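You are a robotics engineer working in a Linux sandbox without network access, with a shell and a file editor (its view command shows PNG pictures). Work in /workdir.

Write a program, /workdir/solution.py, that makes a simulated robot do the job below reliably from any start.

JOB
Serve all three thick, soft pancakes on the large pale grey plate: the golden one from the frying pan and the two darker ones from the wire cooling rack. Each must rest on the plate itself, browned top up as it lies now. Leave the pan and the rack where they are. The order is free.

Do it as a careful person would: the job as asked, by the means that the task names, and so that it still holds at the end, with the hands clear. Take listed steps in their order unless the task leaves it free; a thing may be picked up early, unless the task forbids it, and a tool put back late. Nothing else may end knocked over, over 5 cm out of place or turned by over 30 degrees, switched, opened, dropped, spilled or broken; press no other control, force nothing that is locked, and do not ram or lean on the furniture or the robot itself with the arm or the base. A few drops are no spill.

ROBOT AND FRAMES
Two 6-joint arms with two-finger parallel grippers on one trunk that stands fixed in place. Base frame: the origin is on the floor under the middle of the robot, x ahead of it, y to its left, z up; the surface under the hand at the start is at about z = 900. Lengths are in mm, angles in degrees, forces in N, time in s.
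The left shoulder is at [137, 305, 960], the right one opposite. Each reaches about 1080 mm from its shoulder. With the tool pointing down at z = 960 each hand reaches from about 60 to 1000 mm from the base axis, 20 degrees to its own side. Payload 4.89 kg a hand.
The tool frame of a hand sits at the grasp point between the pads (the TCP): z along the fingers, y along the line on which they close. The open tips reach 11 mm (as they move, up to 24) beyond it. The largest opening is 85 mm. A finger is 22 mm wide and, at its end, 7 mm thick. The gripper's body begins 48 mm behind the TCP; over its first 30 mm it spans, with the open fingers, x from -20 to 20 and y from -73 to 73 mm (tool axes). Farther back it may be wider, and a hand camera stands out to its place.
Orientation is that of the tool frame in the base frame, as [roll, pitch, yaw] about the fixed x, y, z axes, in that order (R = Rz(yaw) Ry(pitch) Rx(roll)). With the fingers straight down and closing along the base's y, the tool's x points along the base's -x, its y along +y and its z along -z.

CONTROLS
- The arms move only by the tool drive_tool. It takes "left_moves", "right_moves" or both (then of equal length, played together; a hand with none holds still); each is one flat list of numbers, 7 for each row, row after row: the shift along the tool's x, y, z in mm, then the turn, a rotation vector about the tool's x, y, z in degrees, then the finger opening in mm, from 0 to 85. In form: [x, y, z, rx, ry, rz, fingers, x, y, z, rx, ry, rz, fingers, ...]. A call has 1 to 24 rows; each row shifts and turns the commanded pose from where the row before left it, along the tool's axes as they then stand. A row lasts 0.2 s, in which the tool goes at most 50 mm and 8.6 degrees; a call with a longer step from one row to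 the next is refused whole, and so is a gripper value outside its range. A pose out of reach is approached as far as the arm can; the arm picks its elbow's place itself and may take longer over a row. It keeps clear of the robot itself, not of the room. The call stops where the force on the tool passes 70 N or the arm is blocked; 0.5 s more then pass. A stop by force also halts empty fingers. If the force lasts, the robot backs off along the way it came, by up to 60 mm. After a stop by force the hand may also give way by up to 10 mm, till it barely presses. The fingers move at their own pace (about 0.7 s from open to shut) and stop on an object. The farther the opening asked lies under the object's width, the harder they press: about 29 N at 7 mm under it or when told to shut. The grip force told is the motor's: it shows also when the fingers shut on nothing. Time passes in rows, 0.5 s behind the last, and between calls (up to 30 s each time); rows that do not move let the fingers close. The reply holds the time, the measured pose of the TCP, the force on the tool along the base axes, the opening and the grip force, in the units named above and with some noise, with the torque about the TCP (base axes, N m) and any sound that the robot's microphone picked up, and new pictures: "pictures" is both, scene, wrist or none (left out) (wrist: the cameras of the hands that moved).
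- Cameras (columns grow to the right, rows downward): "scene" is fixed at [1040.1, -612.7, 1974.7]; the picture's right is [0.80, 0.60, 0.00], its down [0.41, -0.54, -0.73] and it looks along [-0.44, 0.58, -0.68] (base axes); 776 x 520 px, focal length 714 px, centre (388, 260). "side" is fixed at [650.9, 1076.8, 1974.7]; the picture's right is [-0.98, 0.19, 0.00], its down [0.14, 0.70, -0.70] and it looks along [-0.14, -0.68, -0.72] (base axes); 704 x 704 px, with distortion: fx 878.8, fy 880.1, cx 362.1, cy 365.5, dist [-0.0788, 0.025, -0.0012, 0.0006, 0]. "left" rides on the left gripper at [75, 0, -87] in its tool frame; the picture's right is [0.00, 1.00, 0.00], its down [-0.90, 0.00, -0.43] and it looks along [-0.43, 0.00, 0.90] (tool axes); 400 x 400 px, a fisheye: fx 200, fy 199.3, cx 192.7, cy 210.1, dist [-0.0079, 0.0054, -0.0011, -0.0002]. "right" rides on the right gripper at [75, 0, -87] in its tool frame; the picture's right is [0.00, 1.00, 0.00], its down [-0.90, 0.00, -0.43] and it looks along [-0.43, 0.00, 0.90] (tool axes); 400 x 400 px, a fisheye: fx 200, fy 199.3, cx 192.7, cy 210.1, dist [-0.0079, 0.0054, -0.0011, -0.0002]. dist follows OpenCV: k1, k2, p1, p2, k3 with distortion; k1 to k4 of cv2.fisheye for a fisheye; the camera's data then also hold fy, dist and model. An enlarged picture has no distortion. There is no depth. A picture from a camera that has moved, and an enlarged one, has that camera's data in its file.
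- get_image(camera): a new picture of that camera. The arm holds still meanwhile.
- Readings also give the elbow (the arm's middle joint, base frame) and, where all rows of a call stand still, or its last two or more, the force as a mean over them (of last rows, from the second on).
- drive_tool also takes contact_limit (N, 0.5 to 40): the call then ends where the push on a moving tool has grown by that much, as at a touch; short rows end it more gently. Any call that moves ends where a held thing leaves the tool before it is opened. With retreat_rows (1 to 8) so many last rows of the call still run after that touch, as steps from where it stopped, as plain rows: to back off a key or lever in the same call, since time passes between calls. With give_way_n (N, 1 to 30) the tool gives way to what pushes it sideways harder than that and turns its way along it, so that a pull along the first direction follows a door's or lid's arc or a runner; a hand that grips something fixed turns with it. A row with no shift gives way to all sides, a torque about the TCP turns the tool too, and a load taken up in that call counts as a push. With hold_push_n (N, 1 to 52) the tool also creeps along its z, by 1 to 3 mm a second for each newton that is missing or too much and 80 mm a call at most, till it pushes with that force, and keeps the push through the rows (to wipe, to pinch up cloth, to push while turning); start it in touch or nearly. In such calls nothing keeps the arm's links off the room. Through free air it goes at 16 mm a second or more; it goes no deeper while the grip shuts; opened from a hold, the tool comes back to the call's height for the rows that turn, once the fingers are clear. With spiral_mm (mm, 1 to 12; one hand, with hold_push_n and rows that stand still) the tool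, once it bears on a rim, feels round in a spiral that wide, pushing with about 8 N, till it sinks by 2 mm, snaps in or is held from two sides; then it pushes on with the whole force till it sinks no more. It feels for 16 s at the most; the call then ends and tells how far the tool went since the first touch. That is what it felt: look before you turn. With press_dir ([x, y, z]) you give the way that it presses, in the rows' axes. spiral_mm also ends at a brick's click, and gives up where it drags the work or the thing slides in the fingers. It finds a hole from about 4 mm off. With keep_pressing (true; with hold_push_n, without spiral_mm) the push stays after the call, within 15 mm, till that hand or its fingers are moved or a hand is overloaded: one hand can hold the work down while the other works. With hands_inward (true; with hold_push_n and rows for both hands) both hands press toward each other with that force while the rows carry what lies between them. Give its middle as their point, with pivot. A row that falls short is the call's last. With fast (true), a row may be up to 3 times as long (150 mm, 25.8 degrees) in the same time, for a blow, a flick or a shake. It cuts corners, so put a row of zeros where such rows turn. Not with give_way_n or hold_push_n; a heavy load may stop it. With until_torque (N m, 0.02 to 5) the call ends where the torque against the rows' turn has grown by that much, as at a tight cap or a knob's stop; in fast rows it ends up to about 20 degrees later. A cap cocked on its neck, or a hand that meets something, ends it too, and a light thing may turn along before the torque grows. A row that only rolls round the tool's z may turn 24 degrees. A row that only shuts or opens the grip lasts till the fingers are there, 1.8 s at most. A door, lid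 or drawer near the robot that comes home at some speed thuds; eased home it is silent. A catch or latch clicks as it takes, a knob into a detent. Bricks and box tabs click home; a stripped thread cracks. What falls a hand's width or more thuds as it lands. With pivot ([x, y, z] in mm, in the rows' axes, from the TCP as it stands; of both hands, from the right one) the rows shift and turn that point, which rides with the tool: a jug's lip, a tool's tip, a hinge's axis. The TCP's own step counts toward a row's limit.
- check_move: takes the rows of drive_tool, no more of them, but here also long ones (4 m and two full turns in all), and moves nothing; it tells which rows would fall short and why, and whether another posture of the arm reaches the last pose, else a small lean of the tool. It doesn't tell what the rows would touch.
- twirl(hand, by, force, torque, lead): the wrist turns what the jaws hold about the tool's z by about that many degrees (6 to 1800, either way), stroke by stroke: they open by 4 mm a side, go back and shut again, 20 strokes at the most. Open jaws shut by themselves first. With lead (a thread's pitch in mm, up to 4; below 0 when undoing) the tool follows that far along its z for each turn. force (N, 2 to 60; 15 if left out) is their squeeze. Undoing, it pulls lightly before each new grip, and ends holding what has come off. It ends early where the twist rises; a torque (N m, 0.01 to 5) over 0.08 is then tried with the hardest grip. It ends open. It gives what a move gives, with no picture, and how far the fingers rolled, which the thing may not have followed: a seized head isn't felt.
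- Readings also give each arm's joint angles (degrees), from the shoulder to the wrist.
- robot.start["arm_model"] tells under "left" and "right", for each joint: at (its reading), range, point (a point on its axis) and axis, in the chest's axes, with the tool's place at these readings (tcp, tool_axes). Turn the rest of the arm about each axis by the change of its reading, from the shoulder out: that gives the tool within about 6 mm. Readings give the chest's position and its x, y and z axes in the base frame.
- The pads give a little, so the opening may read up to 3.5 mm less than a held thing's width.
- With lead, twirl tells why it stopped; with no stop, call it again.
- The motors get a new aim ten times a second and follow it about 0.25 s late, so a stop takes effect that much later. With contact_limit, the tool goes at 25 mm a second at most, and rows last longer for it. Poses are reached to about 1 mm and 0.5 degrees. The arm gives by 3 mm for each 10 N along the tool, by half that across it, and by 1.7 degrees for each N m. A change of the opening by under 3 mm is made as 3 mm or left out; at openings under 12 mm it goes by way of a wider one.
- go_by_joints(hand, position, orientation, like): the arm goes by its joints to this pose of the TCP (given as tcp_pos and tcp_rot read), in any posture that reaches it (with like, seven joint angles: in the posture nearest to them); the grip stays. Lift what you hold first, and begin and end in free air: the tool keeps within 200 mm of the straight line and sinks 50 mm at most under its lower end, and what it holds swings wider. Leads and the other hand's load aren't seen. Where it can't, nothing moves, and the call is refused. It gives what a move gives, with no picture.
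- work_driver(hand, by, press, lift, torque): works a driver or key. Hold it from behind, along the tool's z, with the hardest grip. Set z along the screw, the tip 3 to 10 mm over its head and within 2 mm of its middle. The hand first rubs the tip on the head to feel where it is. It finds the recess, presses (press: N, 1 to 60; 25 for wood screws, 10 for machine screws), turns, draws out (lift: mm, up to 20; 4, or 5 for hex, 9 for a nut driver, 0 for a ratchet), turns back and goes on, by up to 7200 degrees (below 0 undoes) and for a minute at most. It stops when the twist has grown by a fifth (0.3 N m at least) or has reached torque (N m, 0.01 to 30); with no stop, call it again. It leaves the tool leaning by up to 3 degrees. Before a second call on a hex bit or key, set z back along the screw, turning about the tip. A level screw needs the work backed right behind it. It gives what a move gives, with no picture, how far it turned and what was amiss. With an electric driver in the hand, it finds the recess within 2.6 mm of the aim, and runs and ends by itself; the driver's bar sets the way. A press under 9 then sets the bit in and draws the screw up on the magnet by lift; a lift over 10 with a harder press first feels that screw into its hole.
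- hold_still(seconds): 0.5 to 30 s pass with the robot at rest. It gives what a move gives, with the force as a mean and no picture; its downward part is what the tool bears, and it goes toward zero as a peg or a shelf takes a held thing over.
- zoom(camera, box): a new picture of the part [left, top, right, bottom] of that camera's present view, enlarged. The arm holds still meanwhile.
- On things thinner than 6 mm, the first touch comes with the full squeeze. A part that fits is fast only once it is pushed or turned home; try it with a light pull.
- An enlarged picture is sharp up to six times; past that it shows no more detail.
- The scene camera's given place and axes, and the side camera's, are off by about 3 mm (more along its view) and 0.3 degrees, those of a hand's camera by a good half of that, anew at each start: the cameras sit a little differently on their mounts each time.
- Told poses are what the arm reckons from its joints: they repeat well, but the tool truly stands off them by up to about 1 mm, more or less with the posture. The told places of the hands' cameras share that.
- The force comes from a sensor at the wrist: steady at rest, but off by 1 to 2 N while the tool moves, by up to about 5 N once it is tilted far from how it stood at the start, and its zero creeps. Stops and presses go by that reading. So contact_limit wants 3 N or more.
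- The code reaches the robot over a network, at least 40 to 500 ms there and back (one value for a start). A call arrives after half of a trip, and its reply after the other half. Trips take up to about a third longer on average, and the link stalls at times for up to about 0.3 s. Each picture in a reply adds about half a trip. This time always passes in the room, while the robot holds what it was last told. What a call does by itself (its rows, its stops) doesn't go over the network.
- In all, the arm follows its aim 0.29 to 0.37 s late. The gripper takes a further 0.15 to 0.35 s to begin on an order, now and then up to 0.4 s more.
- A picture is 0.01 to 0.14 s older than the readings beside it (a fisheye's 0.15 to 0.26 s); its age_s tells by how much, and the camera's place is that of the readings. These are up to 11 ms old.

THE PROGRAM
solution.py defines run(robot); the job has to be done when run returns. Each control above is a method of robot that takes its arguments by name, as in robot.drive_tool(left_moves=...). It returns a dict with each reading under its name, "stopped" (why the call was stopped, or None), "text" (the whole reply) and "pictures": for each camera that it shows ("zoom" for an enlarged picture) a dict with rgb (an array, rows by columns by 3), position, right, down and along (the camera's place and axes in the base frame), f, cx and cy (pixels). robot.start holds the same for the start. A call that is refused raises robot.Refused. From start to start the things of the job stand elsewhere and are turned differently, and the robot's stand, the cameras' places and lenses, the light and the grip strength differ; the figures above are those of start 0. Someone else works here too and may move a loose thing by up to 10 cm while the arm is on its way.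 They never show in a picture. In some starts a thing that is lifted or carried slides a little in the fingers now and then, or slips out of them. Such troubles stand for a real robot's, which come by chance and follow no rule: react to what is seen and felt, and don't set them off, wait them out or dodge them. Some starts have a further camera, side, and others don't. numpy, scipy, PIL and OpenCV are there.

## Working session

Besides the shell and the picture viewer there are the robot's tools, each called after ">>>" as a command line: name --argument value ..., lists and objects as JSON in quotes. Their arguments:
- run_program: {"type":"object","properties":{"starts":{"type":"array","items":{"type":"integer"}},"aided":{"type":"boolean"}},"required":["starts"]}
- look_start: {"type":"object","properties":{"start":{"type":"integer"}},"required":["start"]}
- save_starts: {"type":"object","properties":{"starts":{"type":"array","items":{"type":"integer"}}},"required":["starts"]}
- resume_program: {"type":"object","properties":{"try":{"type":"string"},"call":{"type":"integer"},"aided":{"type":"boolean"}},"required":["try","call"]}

Start 0 reads:
clock: 0.0
left_tcp_pos: [426.5, 504.4, 1195.3]
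left_tcp_rot: [180.0, 0.1, 180.0]
left_ft_force: [0.0, 0.0, 0.0]
left_ft_torque: [0.0, 0.0, 0.0]
left_width: 85.3
left_finger_force: 0.0
left_joint angles: [-33.9, -18.4, 0.0, 97.5, 79.2, 90.0, -33.9]
left_elbow: [-47.0, 340.1, 1362.8]
right_tcp_pos: [387.7, -20.9, 1205.3]
right_tcp_rot: [-180.0, 0.0, -180.0]
right_ft_force: [0.0, 0.0, 0.0]
right_ft_torque: [0.0, 0.0, 0.0]
right_width: 85.3
right_finger_force: 0.0
right_joint angles: [35.6, 1.6, 0.0, 79.3, 80.8, 90.0, 35.6]
right_elbow: [64.9, -408.1, 1385.0]
chest position: [-0.0, 0.0, 960.0]
chest axes: [[1.0, -0.0002, 0.0], [0.0002, 1.0, 0.0], [0.0, 0.0, 1.0]]
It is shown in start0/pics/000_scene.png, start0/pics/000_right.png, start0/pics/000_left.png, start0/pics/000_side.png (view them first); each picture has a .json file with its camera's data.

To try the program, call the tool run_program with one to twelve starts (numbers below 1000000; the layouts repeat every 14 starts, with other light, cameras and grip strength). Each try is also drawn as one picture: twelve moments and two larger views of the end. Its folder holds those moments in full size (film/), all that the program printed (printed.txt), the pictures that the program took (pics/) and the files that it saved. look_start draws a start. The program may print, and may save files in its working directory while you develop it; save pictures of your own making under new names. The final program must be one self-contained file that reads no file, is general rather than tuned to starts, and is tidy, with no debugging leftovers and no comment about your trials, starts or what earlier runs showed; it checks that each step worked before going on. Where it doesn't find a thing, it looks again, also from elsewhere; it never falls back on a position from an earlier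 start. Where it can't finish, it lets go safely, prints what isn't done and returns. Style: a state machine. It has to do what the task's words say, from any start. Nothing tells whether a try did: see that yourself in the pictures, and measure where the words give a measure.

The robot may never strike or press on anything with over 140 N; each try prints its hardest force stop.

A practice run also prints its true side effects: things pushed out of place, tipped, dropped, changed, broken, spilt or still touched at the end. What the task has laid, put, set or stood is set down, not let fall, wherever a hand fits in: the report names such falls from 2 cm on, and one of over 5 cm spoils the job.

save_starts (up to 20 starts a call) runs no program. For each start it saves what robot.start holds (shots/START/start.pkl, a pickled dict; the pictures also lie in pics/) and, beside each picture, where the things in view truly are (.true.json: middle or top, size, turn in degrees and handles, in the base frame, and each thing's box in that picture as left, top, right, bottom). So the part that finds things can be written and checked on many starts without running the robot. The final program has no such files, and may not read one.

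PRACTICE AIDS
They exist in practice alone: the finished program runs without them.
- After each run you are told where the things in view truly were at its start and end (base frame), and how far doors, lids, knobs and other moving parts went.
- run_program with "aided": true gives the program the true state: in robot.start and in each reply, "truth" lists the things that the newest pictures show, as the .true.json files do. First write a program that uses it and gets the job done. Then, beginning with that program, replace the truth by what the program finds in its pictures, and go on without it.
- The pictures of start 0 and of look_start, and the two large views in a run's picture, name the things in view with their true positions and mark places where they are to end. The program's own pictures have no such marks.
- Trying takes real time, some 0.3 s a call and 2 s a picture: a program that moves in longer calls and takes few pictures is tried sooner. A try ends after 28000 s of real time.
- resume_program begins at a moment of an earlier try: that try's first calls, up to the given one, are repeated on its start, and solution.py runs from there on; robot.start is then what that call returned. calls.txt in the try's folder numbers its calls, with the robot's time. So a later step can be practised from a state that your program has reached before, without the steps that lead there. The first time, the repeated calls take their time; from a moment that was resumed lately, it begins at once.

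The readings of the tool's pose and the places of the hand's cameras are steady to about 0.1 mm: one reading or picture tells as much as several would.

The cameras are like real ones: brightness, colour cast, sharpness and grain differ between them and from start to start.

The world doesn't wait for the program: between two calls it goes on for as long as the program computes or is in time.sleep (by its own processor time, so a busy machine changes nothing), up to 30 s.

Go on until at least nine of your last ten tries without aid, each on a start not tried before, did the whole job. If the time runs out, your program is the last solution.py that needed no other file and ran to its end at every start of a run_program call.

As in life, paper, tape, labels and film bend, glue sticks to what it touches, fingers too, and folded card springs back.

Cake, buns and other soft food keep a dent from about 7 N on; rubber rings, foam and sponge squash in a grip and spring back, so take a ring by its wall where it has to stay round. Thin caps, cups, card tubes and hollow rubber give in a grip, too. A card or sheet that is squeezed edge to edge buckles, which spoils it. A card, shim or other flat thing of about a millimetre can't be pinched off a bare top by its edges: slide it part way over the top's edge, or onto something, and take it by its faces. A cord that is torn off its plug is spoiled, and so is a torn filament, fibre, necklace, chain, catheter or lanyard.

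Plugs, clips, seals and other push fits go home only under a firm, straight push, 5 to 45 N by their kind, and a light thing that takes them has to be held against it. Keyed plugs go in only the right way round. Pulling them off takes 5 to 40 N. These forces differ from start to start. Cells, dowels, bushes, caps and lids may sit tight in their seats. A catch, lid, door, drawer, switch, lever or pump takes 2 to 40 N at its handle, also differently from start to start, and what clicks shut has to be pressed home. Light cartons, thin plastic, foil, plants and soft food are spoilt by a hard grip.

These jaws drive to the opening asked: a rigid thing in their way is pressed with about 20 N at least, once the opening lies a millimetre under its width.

```bash
cd /workdir; ls -laR . | head -50; cat start0/pics/*.json; nproc; python -V
```

```text
.:
total 16
drwxr-xr-x  4 agent agent 4096 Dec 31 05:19 .
drwxr-xr-x 22 root  root  4096 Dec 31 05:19 ..
drwxr-xr-x  2 agent agent 4096 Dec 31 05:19 pics
drwxr-xr-x  3 agent agent 4096 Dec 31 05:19 start0

./pics:
total 8
drwxr-xr-x 2 agent agent 4096 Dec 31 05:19 .
drwxr-xr-x 4 agent agent 4096 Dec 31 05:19 ..

./start0:
total 12
drwxr-xr-x 3 agent agent 4096 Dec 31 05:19 .
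drwxr-xr-x 4 agent agent 4096 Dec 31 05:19 ..
drwxr-xr-x 2 agent agent 4096 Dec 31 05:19 pics

./start0/pics:
total 1852
drwxr-xr-x 2 agent agent   4096 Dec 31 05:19 .
drwxr-xr-x 3 agent agent   4096 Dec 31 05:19 ..
-rw-r--r-- 1 agent agent    273 Jan  1  1970 000_left.json
-rw-r--r-- 1 agent agent 226539 Jan  1  1970 000_left.png
-rw-r--r-- 1 agent agent    270 Jan  1  1970 000_right.json
-rw-r--r-- 1 agent agent 237814 Jan  1  1970 000_right.png
-rw-r--r-- 1 agent agent    196 Jan  1  1970 000_scene.json
-rw-r--r-- 1 agent agent 681546 Jan  1  1970 000_scene.png
-rw-r--r-- 1 agent agent    275 Jan  1  1970 000_side.json
-rw-r--r-- 1 agent agent 714535 Jan  1  1970 000_side.png
{"position": [351.5, 503.4, 1282.5], "right": [0.0002, 1.0, -0.0001], "down": [0.9017, -0.0002, 0.4323], "along": [0.4323, -0.0002, -0.9017], "f": 200.0, "cx": 192.7, "cy": 210.1, "fy": 199.3, "dist": [-0.0079, 0.0054, -0.0011, -0.0002], "model": "fisheye", "age_s": 0.209}{"position": [312.5, -21.0, 1293.0], "right": [-0.0002, 1.0, -0.0007], "down": [0.9024, 0.0005, 0.431], "along": [0.431, -0.0007, -0.9024], "f": 200.0, "cx": 192.7, "cy": 210.1, "fy": 199.3, "dist": [-0.0079, 0.0054, -0.0011, -0.0002], "model": "fisheye", "age_s": 0.19}{"position": [1040.1, -612.7, 1974.7], "right": [0.7964, 0.6048, 0.0], "down": [0.4124, -0.543, -0.7315], "along": [-0.4424, 0.5826, -0.6818], "f": 714.3, "cx": 388.0, "cy": 260.0, "age_s": 0.114}{"position": [650.9, 1076.8, 1974.7], "right": [-0.9808, 0.1949, 0.0], "down": [0.1395, 0.7022, -0.6982], "along": [-0.1361, -0.6848, -0.7159], "f": 878.8, "cx": 362.1, "cy": 365.5, "fy": 880.1, "dist": [-0.0788, 0.025, -0.0012, 0.0006, 0], "model": "radial", "age_s": 0.132}2
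Python 3.13.15
```

View /workdir/start0/pics/000_scene.png

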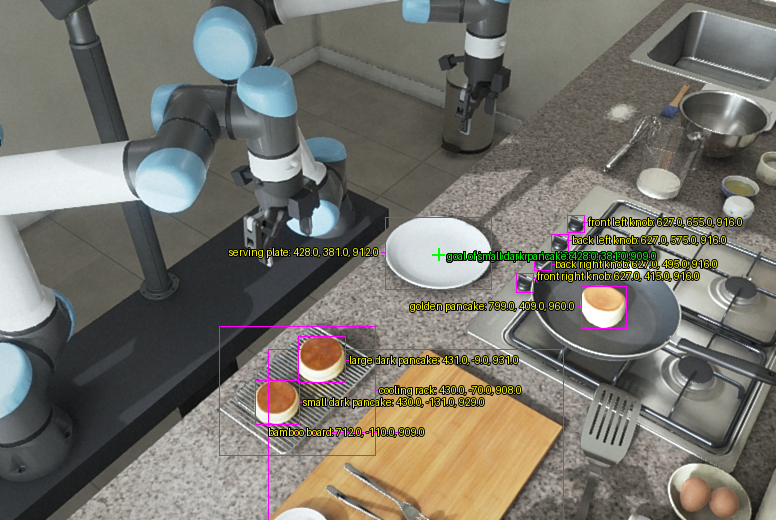

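View /workdir/start0/pics/000_side.png

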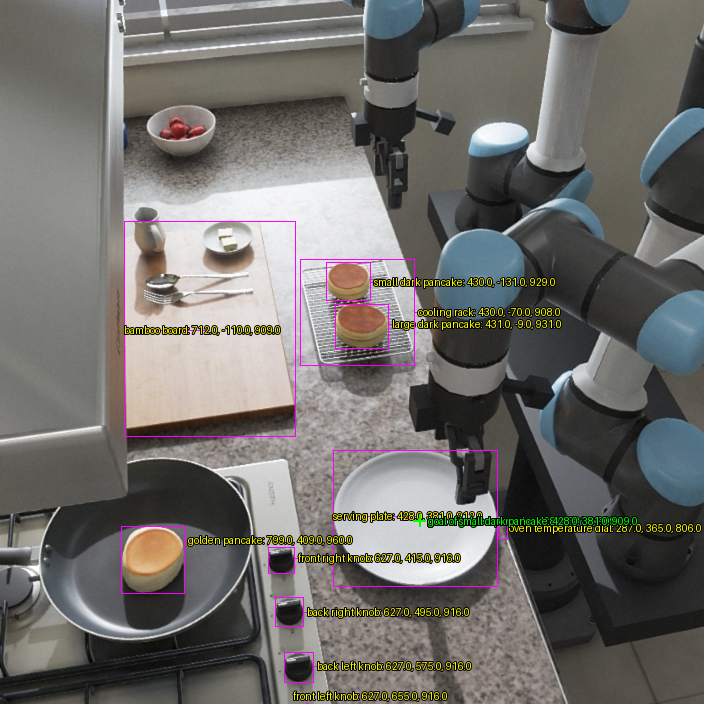

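View /workdir/start0/pics/000_left.png

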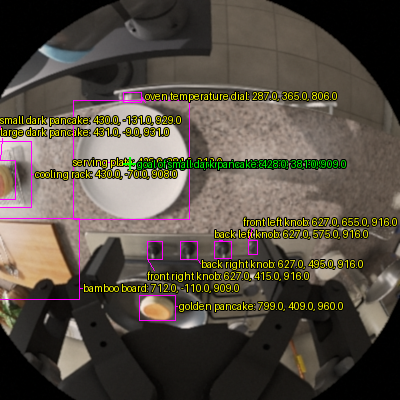

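View /workdir/start0/pics/000_right.png

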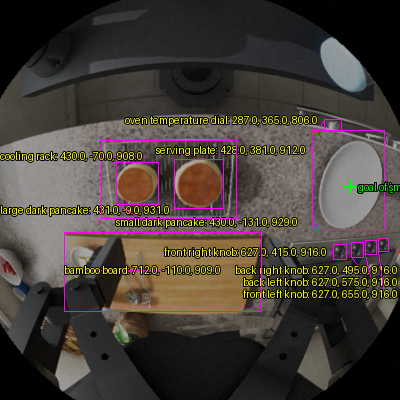

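>>> save_starts --starts '[0,1,2,3,4,5,6,7,8,9,10,11,12,13,14,15,16,17,18,19]'

```text
shots/0: start.pkl, pics/000_scene.true.json, pics/000_right.true.json, pics/000_left.true.json, pics/000_side.true.json
shots/1: start.pkl, pics/000_scene.true.json, pics/000_right.true.json, pics/000_left.true.json, pics/000_side.true.json
shots/2: start.pkl, pics/000_scene.true.json, pics/000_right.true.json, pics/000_left.true.json, pics/000_side.true.json
shots/3: start.pkl, pics/000_scene.true.json, pics/000_right.true.json, pics/000_left.true.json, pics/000_side.true.json
shots/4: start.pkl, pics/000_scene.true.json, pics/000_right.true.json, pics/000_left.true.json, pics/000_side.true.json
shots/5: start.pkl, pics/000_scene.true.json, pics/000_right.true.json, pics/000_left.true.json, pics/000_side.true.json
shots/6: start.pkl, pics/000_scene.true.json, pics/000_right.true.json, pics/000_left.true.json, pics/000_side.true.json
shots/7: start.pkl, pics/000_scene.true.json, pics/000_right.true.json, pics/000_left.true.json, pics/000_side.true.json
shots/8: start.pkl, pics/000_scene.true.json, pics/000_right.true.json, pics/000_left.true.json, pics/000_side.true.json
shots/9: start.pkl, pics/000_scene.true.json, pics/000_right.true.json, pics/000_left.true.json, pics/000_side.true.json
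shots/10: start.pkl, pics/000_scene.true.json, pics/000_right.true.json, pics/000_left.true.json, pics/000_side.true.json
shots/11: start.pkl, pics/000_scene.true.json, pics/000_right.true.json, pics/000_left.true.json, pics/000_side.true.json
shots/12: start.pkl, pics/000_scene.true.json, pics/000_right.true.json, pics/000_left.true.json, pics/000_side.true.json
shots/13: start.pkl, pics/000_scene.true.json, pics/000_right.true.json, pics/000_left.true.json, pics/000_side.true.json
shots/14: start.pkl, pics/000_scene.true.json, pics/000_right.true.json, pics/000_left.true.json, pics/000_side.true.json
shots/15: start.pkl, pics/000_scene.true.json, pics/000_right.true.json, pics/000_left.true.json, pics/000_side.true.json
shots/16: start.pkl, pics/000_scene.true.json, pics/000_right.true.json, pics/000_left.true.json, pics/000_side.true.json
shots/17: start.pkl, pics/000_scene.true.json, pics/000_right.true.json, pics/000_left.true.json, pics/000_side.true.json
shots/18: start.pkl, pics/000_scene.true.json, pics/000_right.true.json, pics/000_left.true.json, pics/000_side.true.json
shots/19: start.pkl, pics/000_scene.true.json, pics/000_right.true.json, pics/000_left.true.json, pics/000_side.true.json
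```

```bash
cd /workdir; ls shots/0 shots/0/pics; cat shots/0/pics/000_scene.true.json; echo; python -c "
import pickle
d=pickle.load(open('shots/0/start.pkl','rb'))
for k,v in d.items():
    if k!='pictures': print(k,v)
print({c:{k:(v if k!='rgb' else v.shape) for k,v in p.items()} for c,p in d['pictures'].items()})
"
```

```text
shots/0:
pics
start.pkl

shots/0/pics:
000_left.json
000_left.png
000_left.true.json
000_right.json
000_right.png
000_right.true.json
000_scene.json
000_scene.png
000_scene.true.json
000_side.json
000_side.png
000_side.true.json
{"time_s": 0.0, "things": [{"name": "large dark pancake", "centre": [431.0, -9.0, 931.0], "corners": [[466.0, -37.0, 938.0], [451.0, 28.0, 928.0], [388.0, 10.0, 926.0], [412.0, -50.0, 922.0]], "top_z": 951.0, "box": [298, 336, 345, 382]}, {"name": "serving plate", "centre": [428.0, 381.0, 912.0], "size": [234.0, 234.0, 25.0], "yaw": 102.0, "tilt": 0, "foot_top_z": [900.0, 925.0], "box": [385, 217, 491, 289]}, {"name": "golden pancake", "centre": [799.0, 409.0, 960.0], "corners": [[833.0, 436.0, 950.0], [785.0, 449.0, 950.0], [759.0, 392.0, 972.0], [821.0, 367.0, 950.0]], "top_z": 977.0, "box": [581, 286, 626, 328]}, {"name": "small dark pancake", "centre": [430.0, -131.0, 929.0], "corners": [[457.0, -102.0, 930.0], [403.0, -100.0, 921.0], [406.0, -161.0, 921.0], [456.0, -160.0, 921.0]], "top_z": 944.0, "box": [255, 380, 299, 424]}, {"name": "cooling rack", "centre": [430.0, -70.0, 908.0], "size": [164.0, 254.0, 16.0], "yaw": 0.0, "tilt": 0, "foot_top_z": [900.0, 916.0], "box": [219, 326, 375, 455]}, {"name": "back right knob", "centre": [627.0, 495.0, 916.0], "handles": [[627.0, 495.0, 923.0]], "moves": "turns", "axis": [0.0, 0.0, 1.0], "pivot": [627.0, 495.0, 906.0], "now": 0.0, "shut_open": [0.0, 160.0], "box": [534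, 253, 551, 270]}, {"name": "back left knob", "centre": [627.0, 575.0, 916.0], "handles": [[627.0, 575.0, 923.0]], "moves": "turns", "axis": [0.0, 0.0, 1.0], "pivot": [627.0, 575.0, 906.0], "now": 0.0, "shut_open": [0.0, 160.0], "box": [551, 234, 568, 251]}, {"name": "front right knob", "centre": [627.0, 415.0, 916.0], "handles": [[627.0, 415.0, 923.0]], "moves": "turns", "axis": [0.0, 0.0, 1.0], "pivot": [627.0, 415.0, 906.0], "now": 0.0, "shut_open": [0.0, 160.0], "box": [516, 273, 533, 292]}, {"name": "front left knob", "centre": [627.0, 655.0, 916.0], "handles": [[627.0, 655.0, 923.0]], "moves": "turns", "axis": [0.0, 0.0, 1.0], "pivot": [627.0, 655.0, 906.0], "now": 0.0, "shut_open": [0.0, 160.0], "box": [567, 215, 584, 232]}, {"name": "oven temperature dial", "centre": [287.0, 365.0, 806.0], "handles": [[284.0, 365.0, 806.0]], "moves": "turns", "axis": [1.0, 0.0, 0.0], "pivot": [298.0, 365.0, 806.0], "now": 0.0, "shut_open": [0.0, 260.0]}, {"name": "bamboo board", "centre": [712.0, -110.0, 909.0], "size": [500.0, 290.0, 18.0], "yaw": -90.0, "tilt": 0, "foot_top_z": [900.0, 918.0], "box": [268, 349, 563, 520]}]}
stopped None
text clock: 0.0
left_tcp_pos: [426.5, 504.4, 1195.3]
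left_tcp_rot: [180.0, 0.1, 180.0]
left_ft_force: [0.0, 0.0, 0.0]
left_ft_torque: [0.0, 0.0, 0.0]
left_width: 85.3
left_finger_force: 0.0
left_joint angles: [-33.9, -18.4, 0.0, 97.5, 79.2, 90.0, -33.9]
left_elbow: [-47.0, 340.1, 1362.8]
right_tcp_pos: [387.7, -20.9, 1205.3]
right_tcp_rot: [-180.0, 0.0, -180.0]
right_ft_force: [0.0, 0.0, 0.0]
right_ft_torque: [0.0, 0.0, 0.0]
right_width: 85.3
right_finger_force: 0.0
right_joint angles: [35.6, 1.6, 0.0, 79.3, 80.8, 90.0, 35.6]
right_elbow: [64.9, -408.1, 1385.0]
chest position: [-0.0, 0.0, 960.0]
chest axes: [[1.0, -0.0002, 0.0], [0.0002, 1.0, 0.0], [0.0, 0.0, 1.0]]
clock 0.0
left_tcp_pos [426.5, 504.4, 1195.3]
left_tcp_rot [180.0, 0.1, 180.0]
left_ft_force [0.0, 0.0, 0.0]
left_ft_torque [0.0, 0.0, 0.0]
left_width 85.3
left_finger_force 0.0
left_joint angles [-33.9, -18.4, 0.0, 97.5, 79.2, 90.0, -33.9]
left_elbow [-47.0, 340.1, 1362.8]
right_tcp_pos [387.7, -20.9, 1205.3]
right_tcp_rot [-180.0, 0.0, -180.0]
right_ft_force [0.0, 0.0, 0.0]
right_ft_torque [0.0, 0.0, 0.0]
right_width 85.3
right_finger_force 0.0
right_joint angles [35.6, 1.6, 0.0, 79.3, 80.8, 90.0, 35.6]
right_elbow [64.9, -408.1, 1385.0]
chest position [-0.0, 0.0, 960.0]
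chest axes [[1.0, -0.0002, 0.0], [0.0002, 1.0, 0.0], [0.0, 0.0, 1.0]]
arm_model {'left': {'at': [-33.87, -18.35, 0.0, 97.5, 79.21, 89.98, -33.9], 'range': [[-170.0, 170.0], [-95.0, 112.0], [0.0, 0.0], [2.0, 164.0], [-66.0, 273.0], [-170.0, 170.0], [-175.0, 175.0]], 'point': [[60.0, 420.0, 0.0], [136.9, 305.4, 0.0], [136.9, 305.4, 0.0], [-47.2, 339.6, 403.4], [272.4, 554.2, 477.2], [343.2, 448.7, 477.2], [426.4, 504.5, 377.3]], 'axis': [[0.0, 0.0, -1.0], [-0.5573, 0.8303, 0.0], [0.0, 0.0, 0.0], [-0.5573, 0.8303, 0.0], [0.5573, -0.8303, 0.0], [0.8303, 0.5573, 0.0012], [-0.0012, -0.0003, 1.0]], 'slides': [False, False, False, False, False, False, False], 'tcp': [426.6, 504.5, 235.3], 'tool_axes': [[-1.0, 0.0006, -0.0012], [0.0006, 1.0, 0.0003], [0.0012, 0.0003, -1.0]]}, 'right': {'at': [35.58, 1.57, 0.0, 79.25, 80.81, 90.01, 35.6], 'range': [[-170.0, 170.0], [-95.0, 112.0], [0.0, 0.0], [2.0, 164.0], [-66.0, 273.0], [-170.0, 170.0], [-175.0, 175.0]], 'point': [[60.0, -420.0, 0.0], [-20.3, -307.8, 0.0], [-20.3, -307.8, 0.0], [65.4, -407.5, 424.8], [380.2, -182.4, 487.3], [306.3, -79.1, 487.3], [387.6, -20.9, 387.3]], 'axis': [[0.0, 0.0, 1.0], [-0.5818, 0.8133, 0.0], [0.0, 0.0, 0.0], [-0.5818, 0.8133, 0.0], [0.5818, -0.8133, 0.0], [-0.8133, -0.5818, 0.0003], [-0.0002, -0.0003, -1.0]], 'slides': [False, False, False, False, False, False, False], 'tcp': [387.6, -21.0, 245.2], 'tool_axes': [[-1.0, 0.0004, 0.0002], [0.0004, 1.0, -0.0003], [-0.0002, -0.0003, -1.0]]}}
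{'scene': {'position': array([1040.1, -612.7, 1974.7]), 'right': array([0.7964, 0.6048, 0.    ]), 'down': array([ 0.4124, -0.543 , -0.7315]), 'along': array([-0.4424,  0.5826, -0.6818]), 'f': 714.3, 'cx': 388.0, 'cy': 260.0, 'age_s': 0.114, 'rgb': (520, 776, 3)}, 'right': {'position': array([ 312.5,  -21. , 1293. ]), 'right': array([-2.e-04,  1.e+00, -7.e-04]), 'down': array([9.024e-01, 5.000e-04, 4.310e-01]), 'along': array([ 4.310e-01, -7.000e-04, -9.024e-01]), 'f': 200.0, 'cx': 192.7, 'cy': 210.1, 'fy': 199.3, 'dist': array([-0.0079,  0.0054, -0.0011, -0.0002]), 'model': 'fisheye', 'age_s': 0.19, 'rgb': (400, 400, 3)}, 'left': {'position': array([ 351.5,  503.4, 1282.5]), 'right': array([ 2.e-04,  1.e+00, -1.e-04]), 'down': array([ 9.017e-01, -2.000e-04,  4.323e-01]), 'along': array([ 4.323e-01, -2.000e-04, -9.017e-01]), 'f': 200.0, 'cx': 192.7, 'cy': 210.1, 'fy': 199.3, 'dist': array([-0.0079,  0.0054, -0.0011, -0.0002]), 'model': 'fisheye', 'age_s': 0.209, 'rgb': (400, 400, 3)}, 'side': {'position': array([ 650.9, 1076.8, 1974.7]), 'right': array([-0.9808,  0.1949,  0.    ]), 'down': array([ 0.1395,  0.7022, -0.6982]), 'along': array([-0.1361, -0.6848, -0.7159]), 'f': 878.8, 'cx': 362.1, 'cy': 365.5, 'fy': 880.1, 'dist': array([-0.0788,  0.025 , -0.0012,  0.0006,  0.    ]), 'model': 'radial', 'age_s': 0.132, 'rgb': (704, 704, 3)}}
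```

```bash
cd /workdir; mkdir -p dev; cat > dev/ov.py <<'E'
import pickle,json,glob,numpy as np,cv2
from PIL import Image
ims=[];h=[];sd=[]
for s in range(20):
    d=pickle.load(open(f'shots/{s}/start.pkl','rb'))
    T={}
    for f in glob.glob(f'shots/{s}/pics/*.true.json'):
        for t in json.load(open(f))['things']: T[t['name']]=t
    print(s,list(d['pictures']),d['left_tcp_pos'],d['left_tcp_rot'],d['right_tcp_pos'],d['right_tcp_rot'],d['pictures']['scene']['position'],d['pictures']['scene']['rgb'].shape,d['chest position'])
    for n,t in sorted(T.items()):
        if 'knob' in n and 'front right' not in n or 'dial' in n: continue
        print('   ',n,t['centre'],t.get('size'),t.get('yaw'),t.get('top_z'),t.get('foot_top_z'))
    ims.append(cv2.resize(d['pictures']['scene']['rgb'],(776,520)))
    h.append(np.hstack([d['pictures'][c]['rgb'] for c in('right','left')]))
for i in range(4):
    a=ims[i*4:i*4+4]
    Image.fromarray(np.vstack([np.hstack(a[:2]),np.hstack(a[2:])])).save(f'dev/sc{i}.png')
for i in range(2):
    a=h[i*8:i*8+8]
    Image.fromarray(np.vstack([np.hstack(a[j:j+2]) for j in range(0,8,2)])).save(f'dev/h{i}.png')
E
python dev/ov.py
```

```text
0 ['scene', 'right', 'left', 'side'] [426.5, 504.4, 1195.3] [180.0, 0.1, 180.0] [387.7, -20.9, 1205.3] [-180.0, 0.0, -180.0] [1040.1 -612.7 1974.7] (520, 776, 3) [-0.0, 0.0, 960.0]
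    bamboo board [712.0, -110.0, 909.0] [500.0, 290.0, 18.0] -90.0 None [900.0, 918.0]
    cooling rack [430.0, -70.0, 908.0] [164.0, 254.0, 16.0] 0.0 None [900.0, 916.0]
    front right knob [627.0, 415.0, 916.0] None None None None
    golden pancake [799.0, 409.0, 960.0] None None 977.0 None
    large dark pancake [431.0, -9.0, 931.0] None None 951.0 None
    serving plate [428.0, 381.0, 912.0] [234.0, 234.0, 25.0] 102.0 None [900.0, 925.0]
    small dark pancake [430.0, -131.0, 929.0] None None 944.0 None
1 ['scene', 'right', 'left', 'side'] [437.7, 481.0, 1212.9] [180.0, 0.0, -180.0] [387.6, 8.4, 1274.8] [180.0, 0.0, 180.0] [ 986.2 -381.  1667.6] (520, 776, 3) [-0.0, 0.0, 960.1]
    cooling rack [430.0, -20.0, 908.0] [164.0, 254.0, 16.0] 0.0 None [900.0, 916.0]
    front right knob [627.0, 465.0, 916.0] None None None None
    golden pancake [799.0, 459.0, 960.0] None None 977.0 None
    large dark pancake [431.0, 41.0, 931.0] None None 951.0 None
    serving plate [424.0, 373.0, 912.0] [234.0, 234.0, 25.0] -95.0 None [900.0, 925.0]
    small dark pancake [430.0, -81.0, 929.0] None None 944.0 None
2 ['scene', 'right', 'left', 'side'] [506.0, 598.7, 1215.8] [180.0, 0.0, -180.0] [474.4, 6.6, 1168.8] [180.0, 0.0, -180.0] [ 947.9 -369.2 1663.3] (520, 776, 3) [0.0, 0.0, 959.9]
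    bamboo board [712.0, -10.0, 909.0] [500.0, 290.0, 18.0] -90.0 None [900.0, 918.0]
    butter dish [635.0, -195.0, 928.0] [100.0, 98.0, 20.0] -90.0 None [918.0, 938.0]
    butter pat [638.0, -209.0, 932.0] None None 937.0 None
    cooling rack [430.0, 30.0, 908.0] [164.0, 254.0, 16.0] 0.0 None [900.0, 916.0]
    fork [700.0, -52.0, 929.0] [195.0, 25.0, 22.0] -2.0 None [918.0, 940.0]
    front right knob [627.0, 515.0, 916.0] None None None None
    golden pancake [799.0, 509.0, 960.0] None None 977.0 None
    large dark pancake [431.0, 91.0, 931.0] None None 951.0 None
    serving plate [441.0, 437.0, 912.0] [234.0, 234.0, 25.0] -83.0 None [900.0, 925.0]
    small dark pancake [430.0, -31.0, 929.0] None None 944.0 None
    spoon [700.0, -95.0, 927.0] [189.0, 39.0, 18.0] 1.0 None [918.0, 936.0]
    top kitchen unit drawer [547.0, 58.0, 778.0] None None None None
3 ['scene', 'right', 'left', 'side'] [330.4, 452.2, 1239.6] [-179.9, 0.0, 179.8] [386.3, 35.3, 1287.5] [-180.0, 0.0, 180.0] [ 666.8 1028.9 1564.9] (520, 776, 3) [0.2, 0.1, 959.9]
    cooling rack [480.0, 30.0, 908.0] [164.0, 254.0, 16.0] 0.0 None [900.0, 916.0]
    golden pancake [849.0, 509.0, 960.0] None None 977.0 None
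    large dark pancake [481.0, 91.0, 931.0] None None 951.0 None
    serving plate [495.0, 461.0, 912.0] [234.0, 234.0, 25.0] -14.0 None [900.0, 925.0]
    small dark pancake [480.0, -31.0, 929.0] None None 944.0 None
4 ['scene', 'right', 'left', 'side'] [380.0, 284.2, 1296.1] [-180.0, 0.0, -180.0] [387.6, -1.9, 1221.2] [179.9, 0.1, 179.9] [ 943.2 -405.9 1758.8] (520, 776, 3) [0.1, 0.1, 959.9]
    cooling rack [530.0, -70.0, 908.0] [164.0, 254.0, 16.0] 0.0 None [900.0, 916.0]
    golden pancake [899.0, 409.0, 960.0] None None 977.0 None
    large dark pancake [531.0, -9.0, 931.0] None None 951.0 None
    serving plate [555.0, 412.0, 912.0] [234.0, 234.0, 25.0] 105.0 None [900.0, 925.0]
    small dark pancake [530.0, -131.0, 929.0] None None 944.0 None
5 ['scene', 'right', 'left', 'side'] [483.2, 451.3, 1217.2] [-180.0, 0.0, -180.0] [387.1, -25.4, 1256.7] [-180.0, 0.0, 180.0] [1102.1  -14.7 1833.4] (520, 776, 3) [0.1, -0.1, 960.0]
    cooling rack [480.0, -20.0, 908.0] [164.0, 254.0, 16.0] 0.0 None [900.0, 916.0]
    front right knob [677.0, 465.0, 916.0] None None None None
    golden pancake [849.0, 459.0, 960.0] None None 977.0 None
    large dark pancake [481.0, 41.0, 931.0] None None 951.0 None
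    serving plate [461.0, 293.0, 912.0] [234.0, 234.0, 25.0] -174.0 None [900.0, 925.0]
    small dark pancake [480.0, -81.0, 929.0] None None 944.0 None
6 ['scene', 'right', 'left', 'side'] [334.4, 450.1, 1265.2] [-180.0, -0.1, -180.0] [386.2, 34.4, 1210.6] [180.0, 0.0, 180.0] [1001.2 -138.7 1849. ] (520, 776, 3) [0.1, 0.0, 960.0]
    cooling rack [430.0, -20.0, 908.0] [164.0, 254.0, 16.0] 0.0 None [900.0, 916.0]
    golden pancake [799.0, 459.0, 960.0] None None 977.0 None
    large dark pancake [431.0, 41.0, 931.0] None None 951.0 None
    serving plate [436.0, 506.0, 912.0] [234.0, 234.0, 25.0] 9.0 None [900.0, 925.0]
    small dark pancake [430.0, -81.0, 929.0] None None 944.0 None
7 ['scene', 'right', 'left', 'side'] [428.5, 361.7, 1280.0] [180.0, 0.0, -180.0] [387.3, 21.7, 1283.0] [180.0, 0.0, 180.0] [ 624.6  770.8 1751.5] (520, 776, 3) [-0.3, 0.0, 960.0]
    cooling rack [430.0, -70.0, 908.0] [164.0, 254.0, 16.0] 0.0 None [900.0, 916.0]
    front right knob [627.0, 415.0, 916.0] None None None None
    golden pancake [799.0, 409.0, 960.0] None None 977.0 None
    large dark pancake [431.0, -9.0, 931.0] None None 951.0 None
    serving plate [398.0, 373.0, 912.0] [234.0, 234.0, 25.0] -86.0 None [900.0, 925.0]
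    small dark pancake [430.0, -131.0, 929.0] None None 944.0 None
8 ['scene', 'right', 'left', 'side'] [410.0, 529.5, 1208.9] [179.9, 0.2, 179.7] [473.2, 37.6, 1169.5] [-180.0, 0.2, 179.9] [ 909.3 -227.6 1835.8] (520, 776, 3) [0.0, -0.1, 960.2]
    bamboo board [762.0, -10.0, 909.0] [500.0, 290.0, 18.0] -90.0 None [900.0, 918.0]
    butter dish [685.0, -195.0, 928.0] [100.0, 98.0, 20.0] -90.0 None [918.0, 938.0]
    butter pat [688.0, -209.0, 932.0] None None 937.0 None
    cooling rack [480.0, 30.0, 908.0] [164.0, 254.0, 16.0] 0.0 None [900.0, 916.0]
    fork [750.0, -52.0, 929.0] [195.0, 25.0, 22.0] -2.0 None [918.0, 940.0]
    front right knob [677.0, 515.0, 916.0] None None None None
    golden pancake [849.0, 509.0, 960.0] None None 977.0 None
    large dark pancake [481.0, 91.0, 931.0] None None 951.0 None
    serving plate [463.0, 416.0, 912.0] [234.0, 234.0, 25.0] -12.0 None [900.0, 925.0]
    small dark pancake [480.0, -31.0, 929.0] None None 944.0 None
    spoon [750.0, -95.0, 927.0] [189.0, 39.0, 18.0] 1.0 None [918.0, 936.0]
    top kitchen unit drawer [597.0, 58.0, 778.0] None None None None
9 ['scene', 'right', 'left', 'side'] [400.8, 458.6, 1207.1] [-180.0, 0.0, -180.0] [474.0, -19.3, 1168.8] [179.9, 0.0, 179.9] [ 691.5 -323.4 1880.4] (520, 776, 3) [0.1, 0.0, 960.0]
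    bamboo board [812.0, -60.0, 909.0] [500.0, 290.0, 18.0] -90.0 None [900.0, 918.0]
    butter dish [735.0, -245.0, 928.0] [100.0, 98.0, 20.0] -90.0 None [918.0, 938.0]
    butter pat [738.0, -260.0, 932.0] None None 937.0 None
    cooling rack [530.0, -20.0, 908.0] [164.0, 254.0, 16.0] 0.0 None [900.0, 916.0]
    fork [800.0, -102.0, 929.0] [195.0, 25.0, 22.0] -2.0 None [918.0, 940.0]
    front right knob [727.0, 465.0, 916.0] None None None None
    golden pancake [899.0, 459.0, 960.0] None None 977.0 None
    large dark pancake [531.0, 41.0, 931.0] None None 951.0 None
    serving plate [544.0, 462.0, 912.0] [234.0, 234.0, 25.0] -142.0 None [900.0, 925.0]
    small dark pancake [530.0, -81.0, 929.0] None None 944.0 None
    top kitchen unit drawer [647.0, 8.0, 778.0] None None None None
10 ['scene', 'right', 'left', 'side'] [424.9, 480.2, 1243.1] [180.0, 0.0, -180.0] [383.8, 53.1, 1254.8] [-180.0, -0.1, -180.0] [1039.  -347.1 1634.8] (520, 776, 3) [0.1, 0.2, 959.8]
    cooling rack [430.0, -20.0, 908.0] [164.0, 254.0, 16.0] 0.0 None [900.0, 916.0]
    front right knob [627.0, 465.0, 916.0] None None None None
    golden pancake [799.0, 459.0, 960.0] None None 977.0 None
    large dark pancake [431.0, 41.0, 931.0] None None 951.0 None
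    serving plate [441.0, 390.0, 912.0] [234.0, 234.0, 25.0] 24.0 None [900.0, 925.0]
    small dark pancake [430.0, -81.0, 929.0] None None 944.0 None
11 ['scene', 'right', 'left', 'side'] [401.0, 391.1, 1255.0] [179.9, -0.1, 179.9] [387.3, 21.8, 1273.5] [-180.0, 0.0, -180.0] [1102.7   45.5 1851. ] (520, 776, 3) [0.0, 0.2, 959.9]
    cooling rack [530.0, -20.0, 908.0] [164.0, 254.0, 16.0] 0.0 None [900.0, 916.0]
    golden pancake [899.0, 459.0, 960.0] None None 977.0 None
    large dark pancake [531.0, 41.0, 931.0] None None 951.0 None
    serving plate [522.0, 365.0, 912.0] [234.0, 234.0, 25.0] 63.0 None [900.0, 925.0]
    small dark pancake [530.0, -81.0, 929.0] None None 944.0 None
12 ['scene', 'right', 'left', 'side'] [420.7, 432.1, 1292.2] [180.0, 0.0, 180.0] [387.2, -24.7, 1233.4] [-180.0, 0.0, -180.0] [ 938.4 -157.2 1847.8] (520, 776, 3) [-0.0, -0.1, 959.8]
    butter pat [633.0, -231.0, 932.0] None None 937.0 None
    cooling rack [430.0, -20.0, 908.0] [164.0, 254.0, 16.0] 0.0 None [900.0, 916.0]
    front right knob [627.0, 465.0, 916.0] None None None None
    golden pancake [799.0, 459.0, 960.0] None None 977.0 None
    large dark pancake [431.0, 41.0, 931.0] None None 951.0 None
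    serving plate [498.0, 366.0, 912.0] [234.0, 234.0, 25.0] 82.0 None [900.0, 925.0]
    small dark pancake [430.0, -81.0, 929.0] None None 944.0 None
13 ['scene', 'right', 'left', 'side'] [416.5, 460.8, 1294.3] [179.9, 0.0, 180.0] [387.3, 1.7, 1193.0] [-179.9, -0.1, 180.0] [ 856.7 -218.3 1856.5] (520, 776, 3) [0.1, -0.1, 959.9]
    bamboo board [712.0, -10.0, 909.0] [500.0, 290.0, 18.0] -90.0 None [900.0, 918.0]
    butter dish [635.0, -195.0, 928.0] [100.0, 98.0, 20.0] -90.0 None [918.0, 938.0]
    butter pat [638.0, -210.0, 932.0] None None 937.0 None
    cooling rack [430.0, 30.0, 908.0] [164.0, 254.0, 16.0] 0.0 None [900.0, 916.0]
    fork [700.0, -52.0, 929.0] [195.0, 25.0, 22.0] -2.0 None [918.0, 940.0]
    front right knob [627.0, 515.0, 916.0] None None None None
    golden pancake [799.0, 509.0, 960.0] None None 977.0 None
    large dark pancake [431.0, 91.0, 931.0] None None 951.0 None
    serving plate [444.0, 510.0, 912.0] [234.0, 234.0, 25.0] 98.0 None [900.0, 925.0]
    small dark pancake [430.0, -31.0, 929.0] None None 944.0 None
    spoon [700.0, -95.0, 927.0] [189.0, 39.0, 18.0] 1.0 None [918.0, 936.0]
    top kitchen unit drawer [547.0, 58.0, 778.0] None None None None
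14 ['scene', 'right', 'left', 'side'] [545.4, 553.5, 1202.6] [-180.0, 0.0, 180.0] [386.6, 22.6, 1281.1] [-179.9, 0.0, -180.0] [ 898.2 -251.5 1847.5] (520, 776, 3) [0.1, 0.1, 960.1]
    cooling rack [430.0, -70.0, 908.0] [164.0, 254.0, 16.0] 0.0 None [900.0, 916.0]
    front right knob [627.0, 415.0, 916.0] None None None None
    frying pan [892.0, 393.0, 977.0] [465.0, 281.0, 74.0] -4.0 None [940.0, 1014.0]
    golden pancake [799.0, 409.0, 960.0] None None 977.0 None
    large dark pancake [431.0, -9.0, 931.0] None None 951.0 None
    serving plate [428.0, 381.0, 912.0] [234.0, 234.0, 25.0] 102.0 None [900.0, 925.0]
    small burner cap [775.0, 668.0, 923.0] [47.0, 47.0, 6.0] -90.0 None [920.0, 926.0]
    small dark pancake [430.0, -131.0, 929.0] None None 944.0 None
15 ['scene', 'right', 'left', 'side'] [427.2, 461.2, 1298.7] [180.0, 0.2, -180.0] [384.6, 50.5, 1204.8] [-180.0, 0.0, -180.0] [ 912.5 -226.8 1832. ] (520, 776, 3) [0.1, -0.1, 959.9]
    cooling rack [430.0, -20.0, 908.0] [164.0, 254.0, 16.0] 0.0 None [900.0, 916.0]
    front right knob [627.0, 465.0, 916.0] None None None None
    golden pancake [799.0, 459.0, 960.0] None None 977.0 None
    large dark pancake [431.0, 41.0, 931.0] None None 951.0 None
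    serving plate [424.0, 373.0, 912.0] [234.0, 234.0, 25.0] -95.0 None [900.0, 925.0]
    small dark pancake [430.0, -81.0, 929.0] None None 944.0 None
16 ['scene', 'right', 'left', 'side'] [222.7, 317.6, 1290.1] [180.0, 0.0, 180.0] [387.0, 28.0, 1278.6] [180.0, 0.0, -180.0] [ 742.  -301.2 1830.1] (520, 776, 3) [-0.0, -0.2, 960.1]
    cooling rack [430.0, 30.0, 908.0] [164.0, 254.0, 16.0] 0.0 None [900.0, 916.0]
    golden pancake [799.0, 509.0, 960.0] None None 977.0 None
    large dark pancake [431.0, 91.0, 931.0] None None 951.0 None
    serving plate [441.0, 437.0, 912.0] [234.0, 234.0, 25.0] -83.0 None [900.0, 925.0]
    small dark pancake [430.0, -31.0, 929.0] None None 944.0 None
17 ['scene', 'right', 'left', 'side'] [377.9, 413.7, 1282.1] [-180.0, 0.1, 179.9] [386.0, 39.5, 1244.4] [-180.0, 0.0, -180.0] [ 811.6 -504.9 1609.3] (520, 776, 3) [-0.0, -0.0, 960.0]
    cooling rack [480.0, 30.0, 908.0] [164.0, 254.0, 16.0] 0.0 None [900.0, 916.0]
    golden pancake [849.0, 509.0, 960.0] None None 977.0 None
    large dark pancake [481.0, 91.0, 931.0] None None 951.0 None
    serving plate [495.0, 461.0, 912.0] [234.0, 234.0, 25.0] -14.0 None [900.0, 925.0]
    small dark pancake [480.0, -31.0, 929.0] None None 944.0 None
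18 ['scene', 'right', 'left', 'side'] [419.5, 371.6, 1221.9] [-179.9, 0.0, -180.0] [385.9, -41.5, 1264.8] [180.0, 0.0, -180.0] [ 973.6 -288.4 1830.1] (520, 776, 3) [0.0, -0.1, 959.8]
    cooling rack [530.0, -70.0, 908.0] [164.0, 254.0, 16.0] 0.0 None [900.0, 916.0]
    front right knob [727.0, 415.0, 916.0] None None None None
    golden pancake [899.0, 409.0, 960.0] None None 977.0 None
    large dark pancake [531.0, -9.0, 931.0] None None 951.0 None
    serving plate [555.0, 412.0, 912.0] [234.0, 234.0, 25.0] 105.0 None [900.0, 925.0]
    small dark pancake [530.0, -131.0, 929.0] None None 944.0 None
19 ['scene', 'right', 'left', 'side'] [401.4, 390.6, 1244.0] [180.0, 0.0, -180.0] [387.9, 16.0, 1205.8] [180.0, 0.0, -180.0] [ 653.5  801.  1766.3] (520, 776, 3) [-0.1, 0.1, 960.2]
    cooling rack [480.0, -20.0, 908.0] [164.0, 254.0, 16.0] 0.0 None [900.0, 916.0]
    front right knob [677.0, 465.0, 916.0] None None None None
    golden pancake [849.0, 459.0, 960.0] None None 977.0 None
    large dark pancake [481.0, 41.0, 931.0] None None 951.0 None
    serving plate [461.0, 293.0, 912.0] [234.0, 234.0, 25.0] -174.0 None [900.0, 925.0]
    small dark pancake [480.0, -81.0, 929.0] None None 944.0 None
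```

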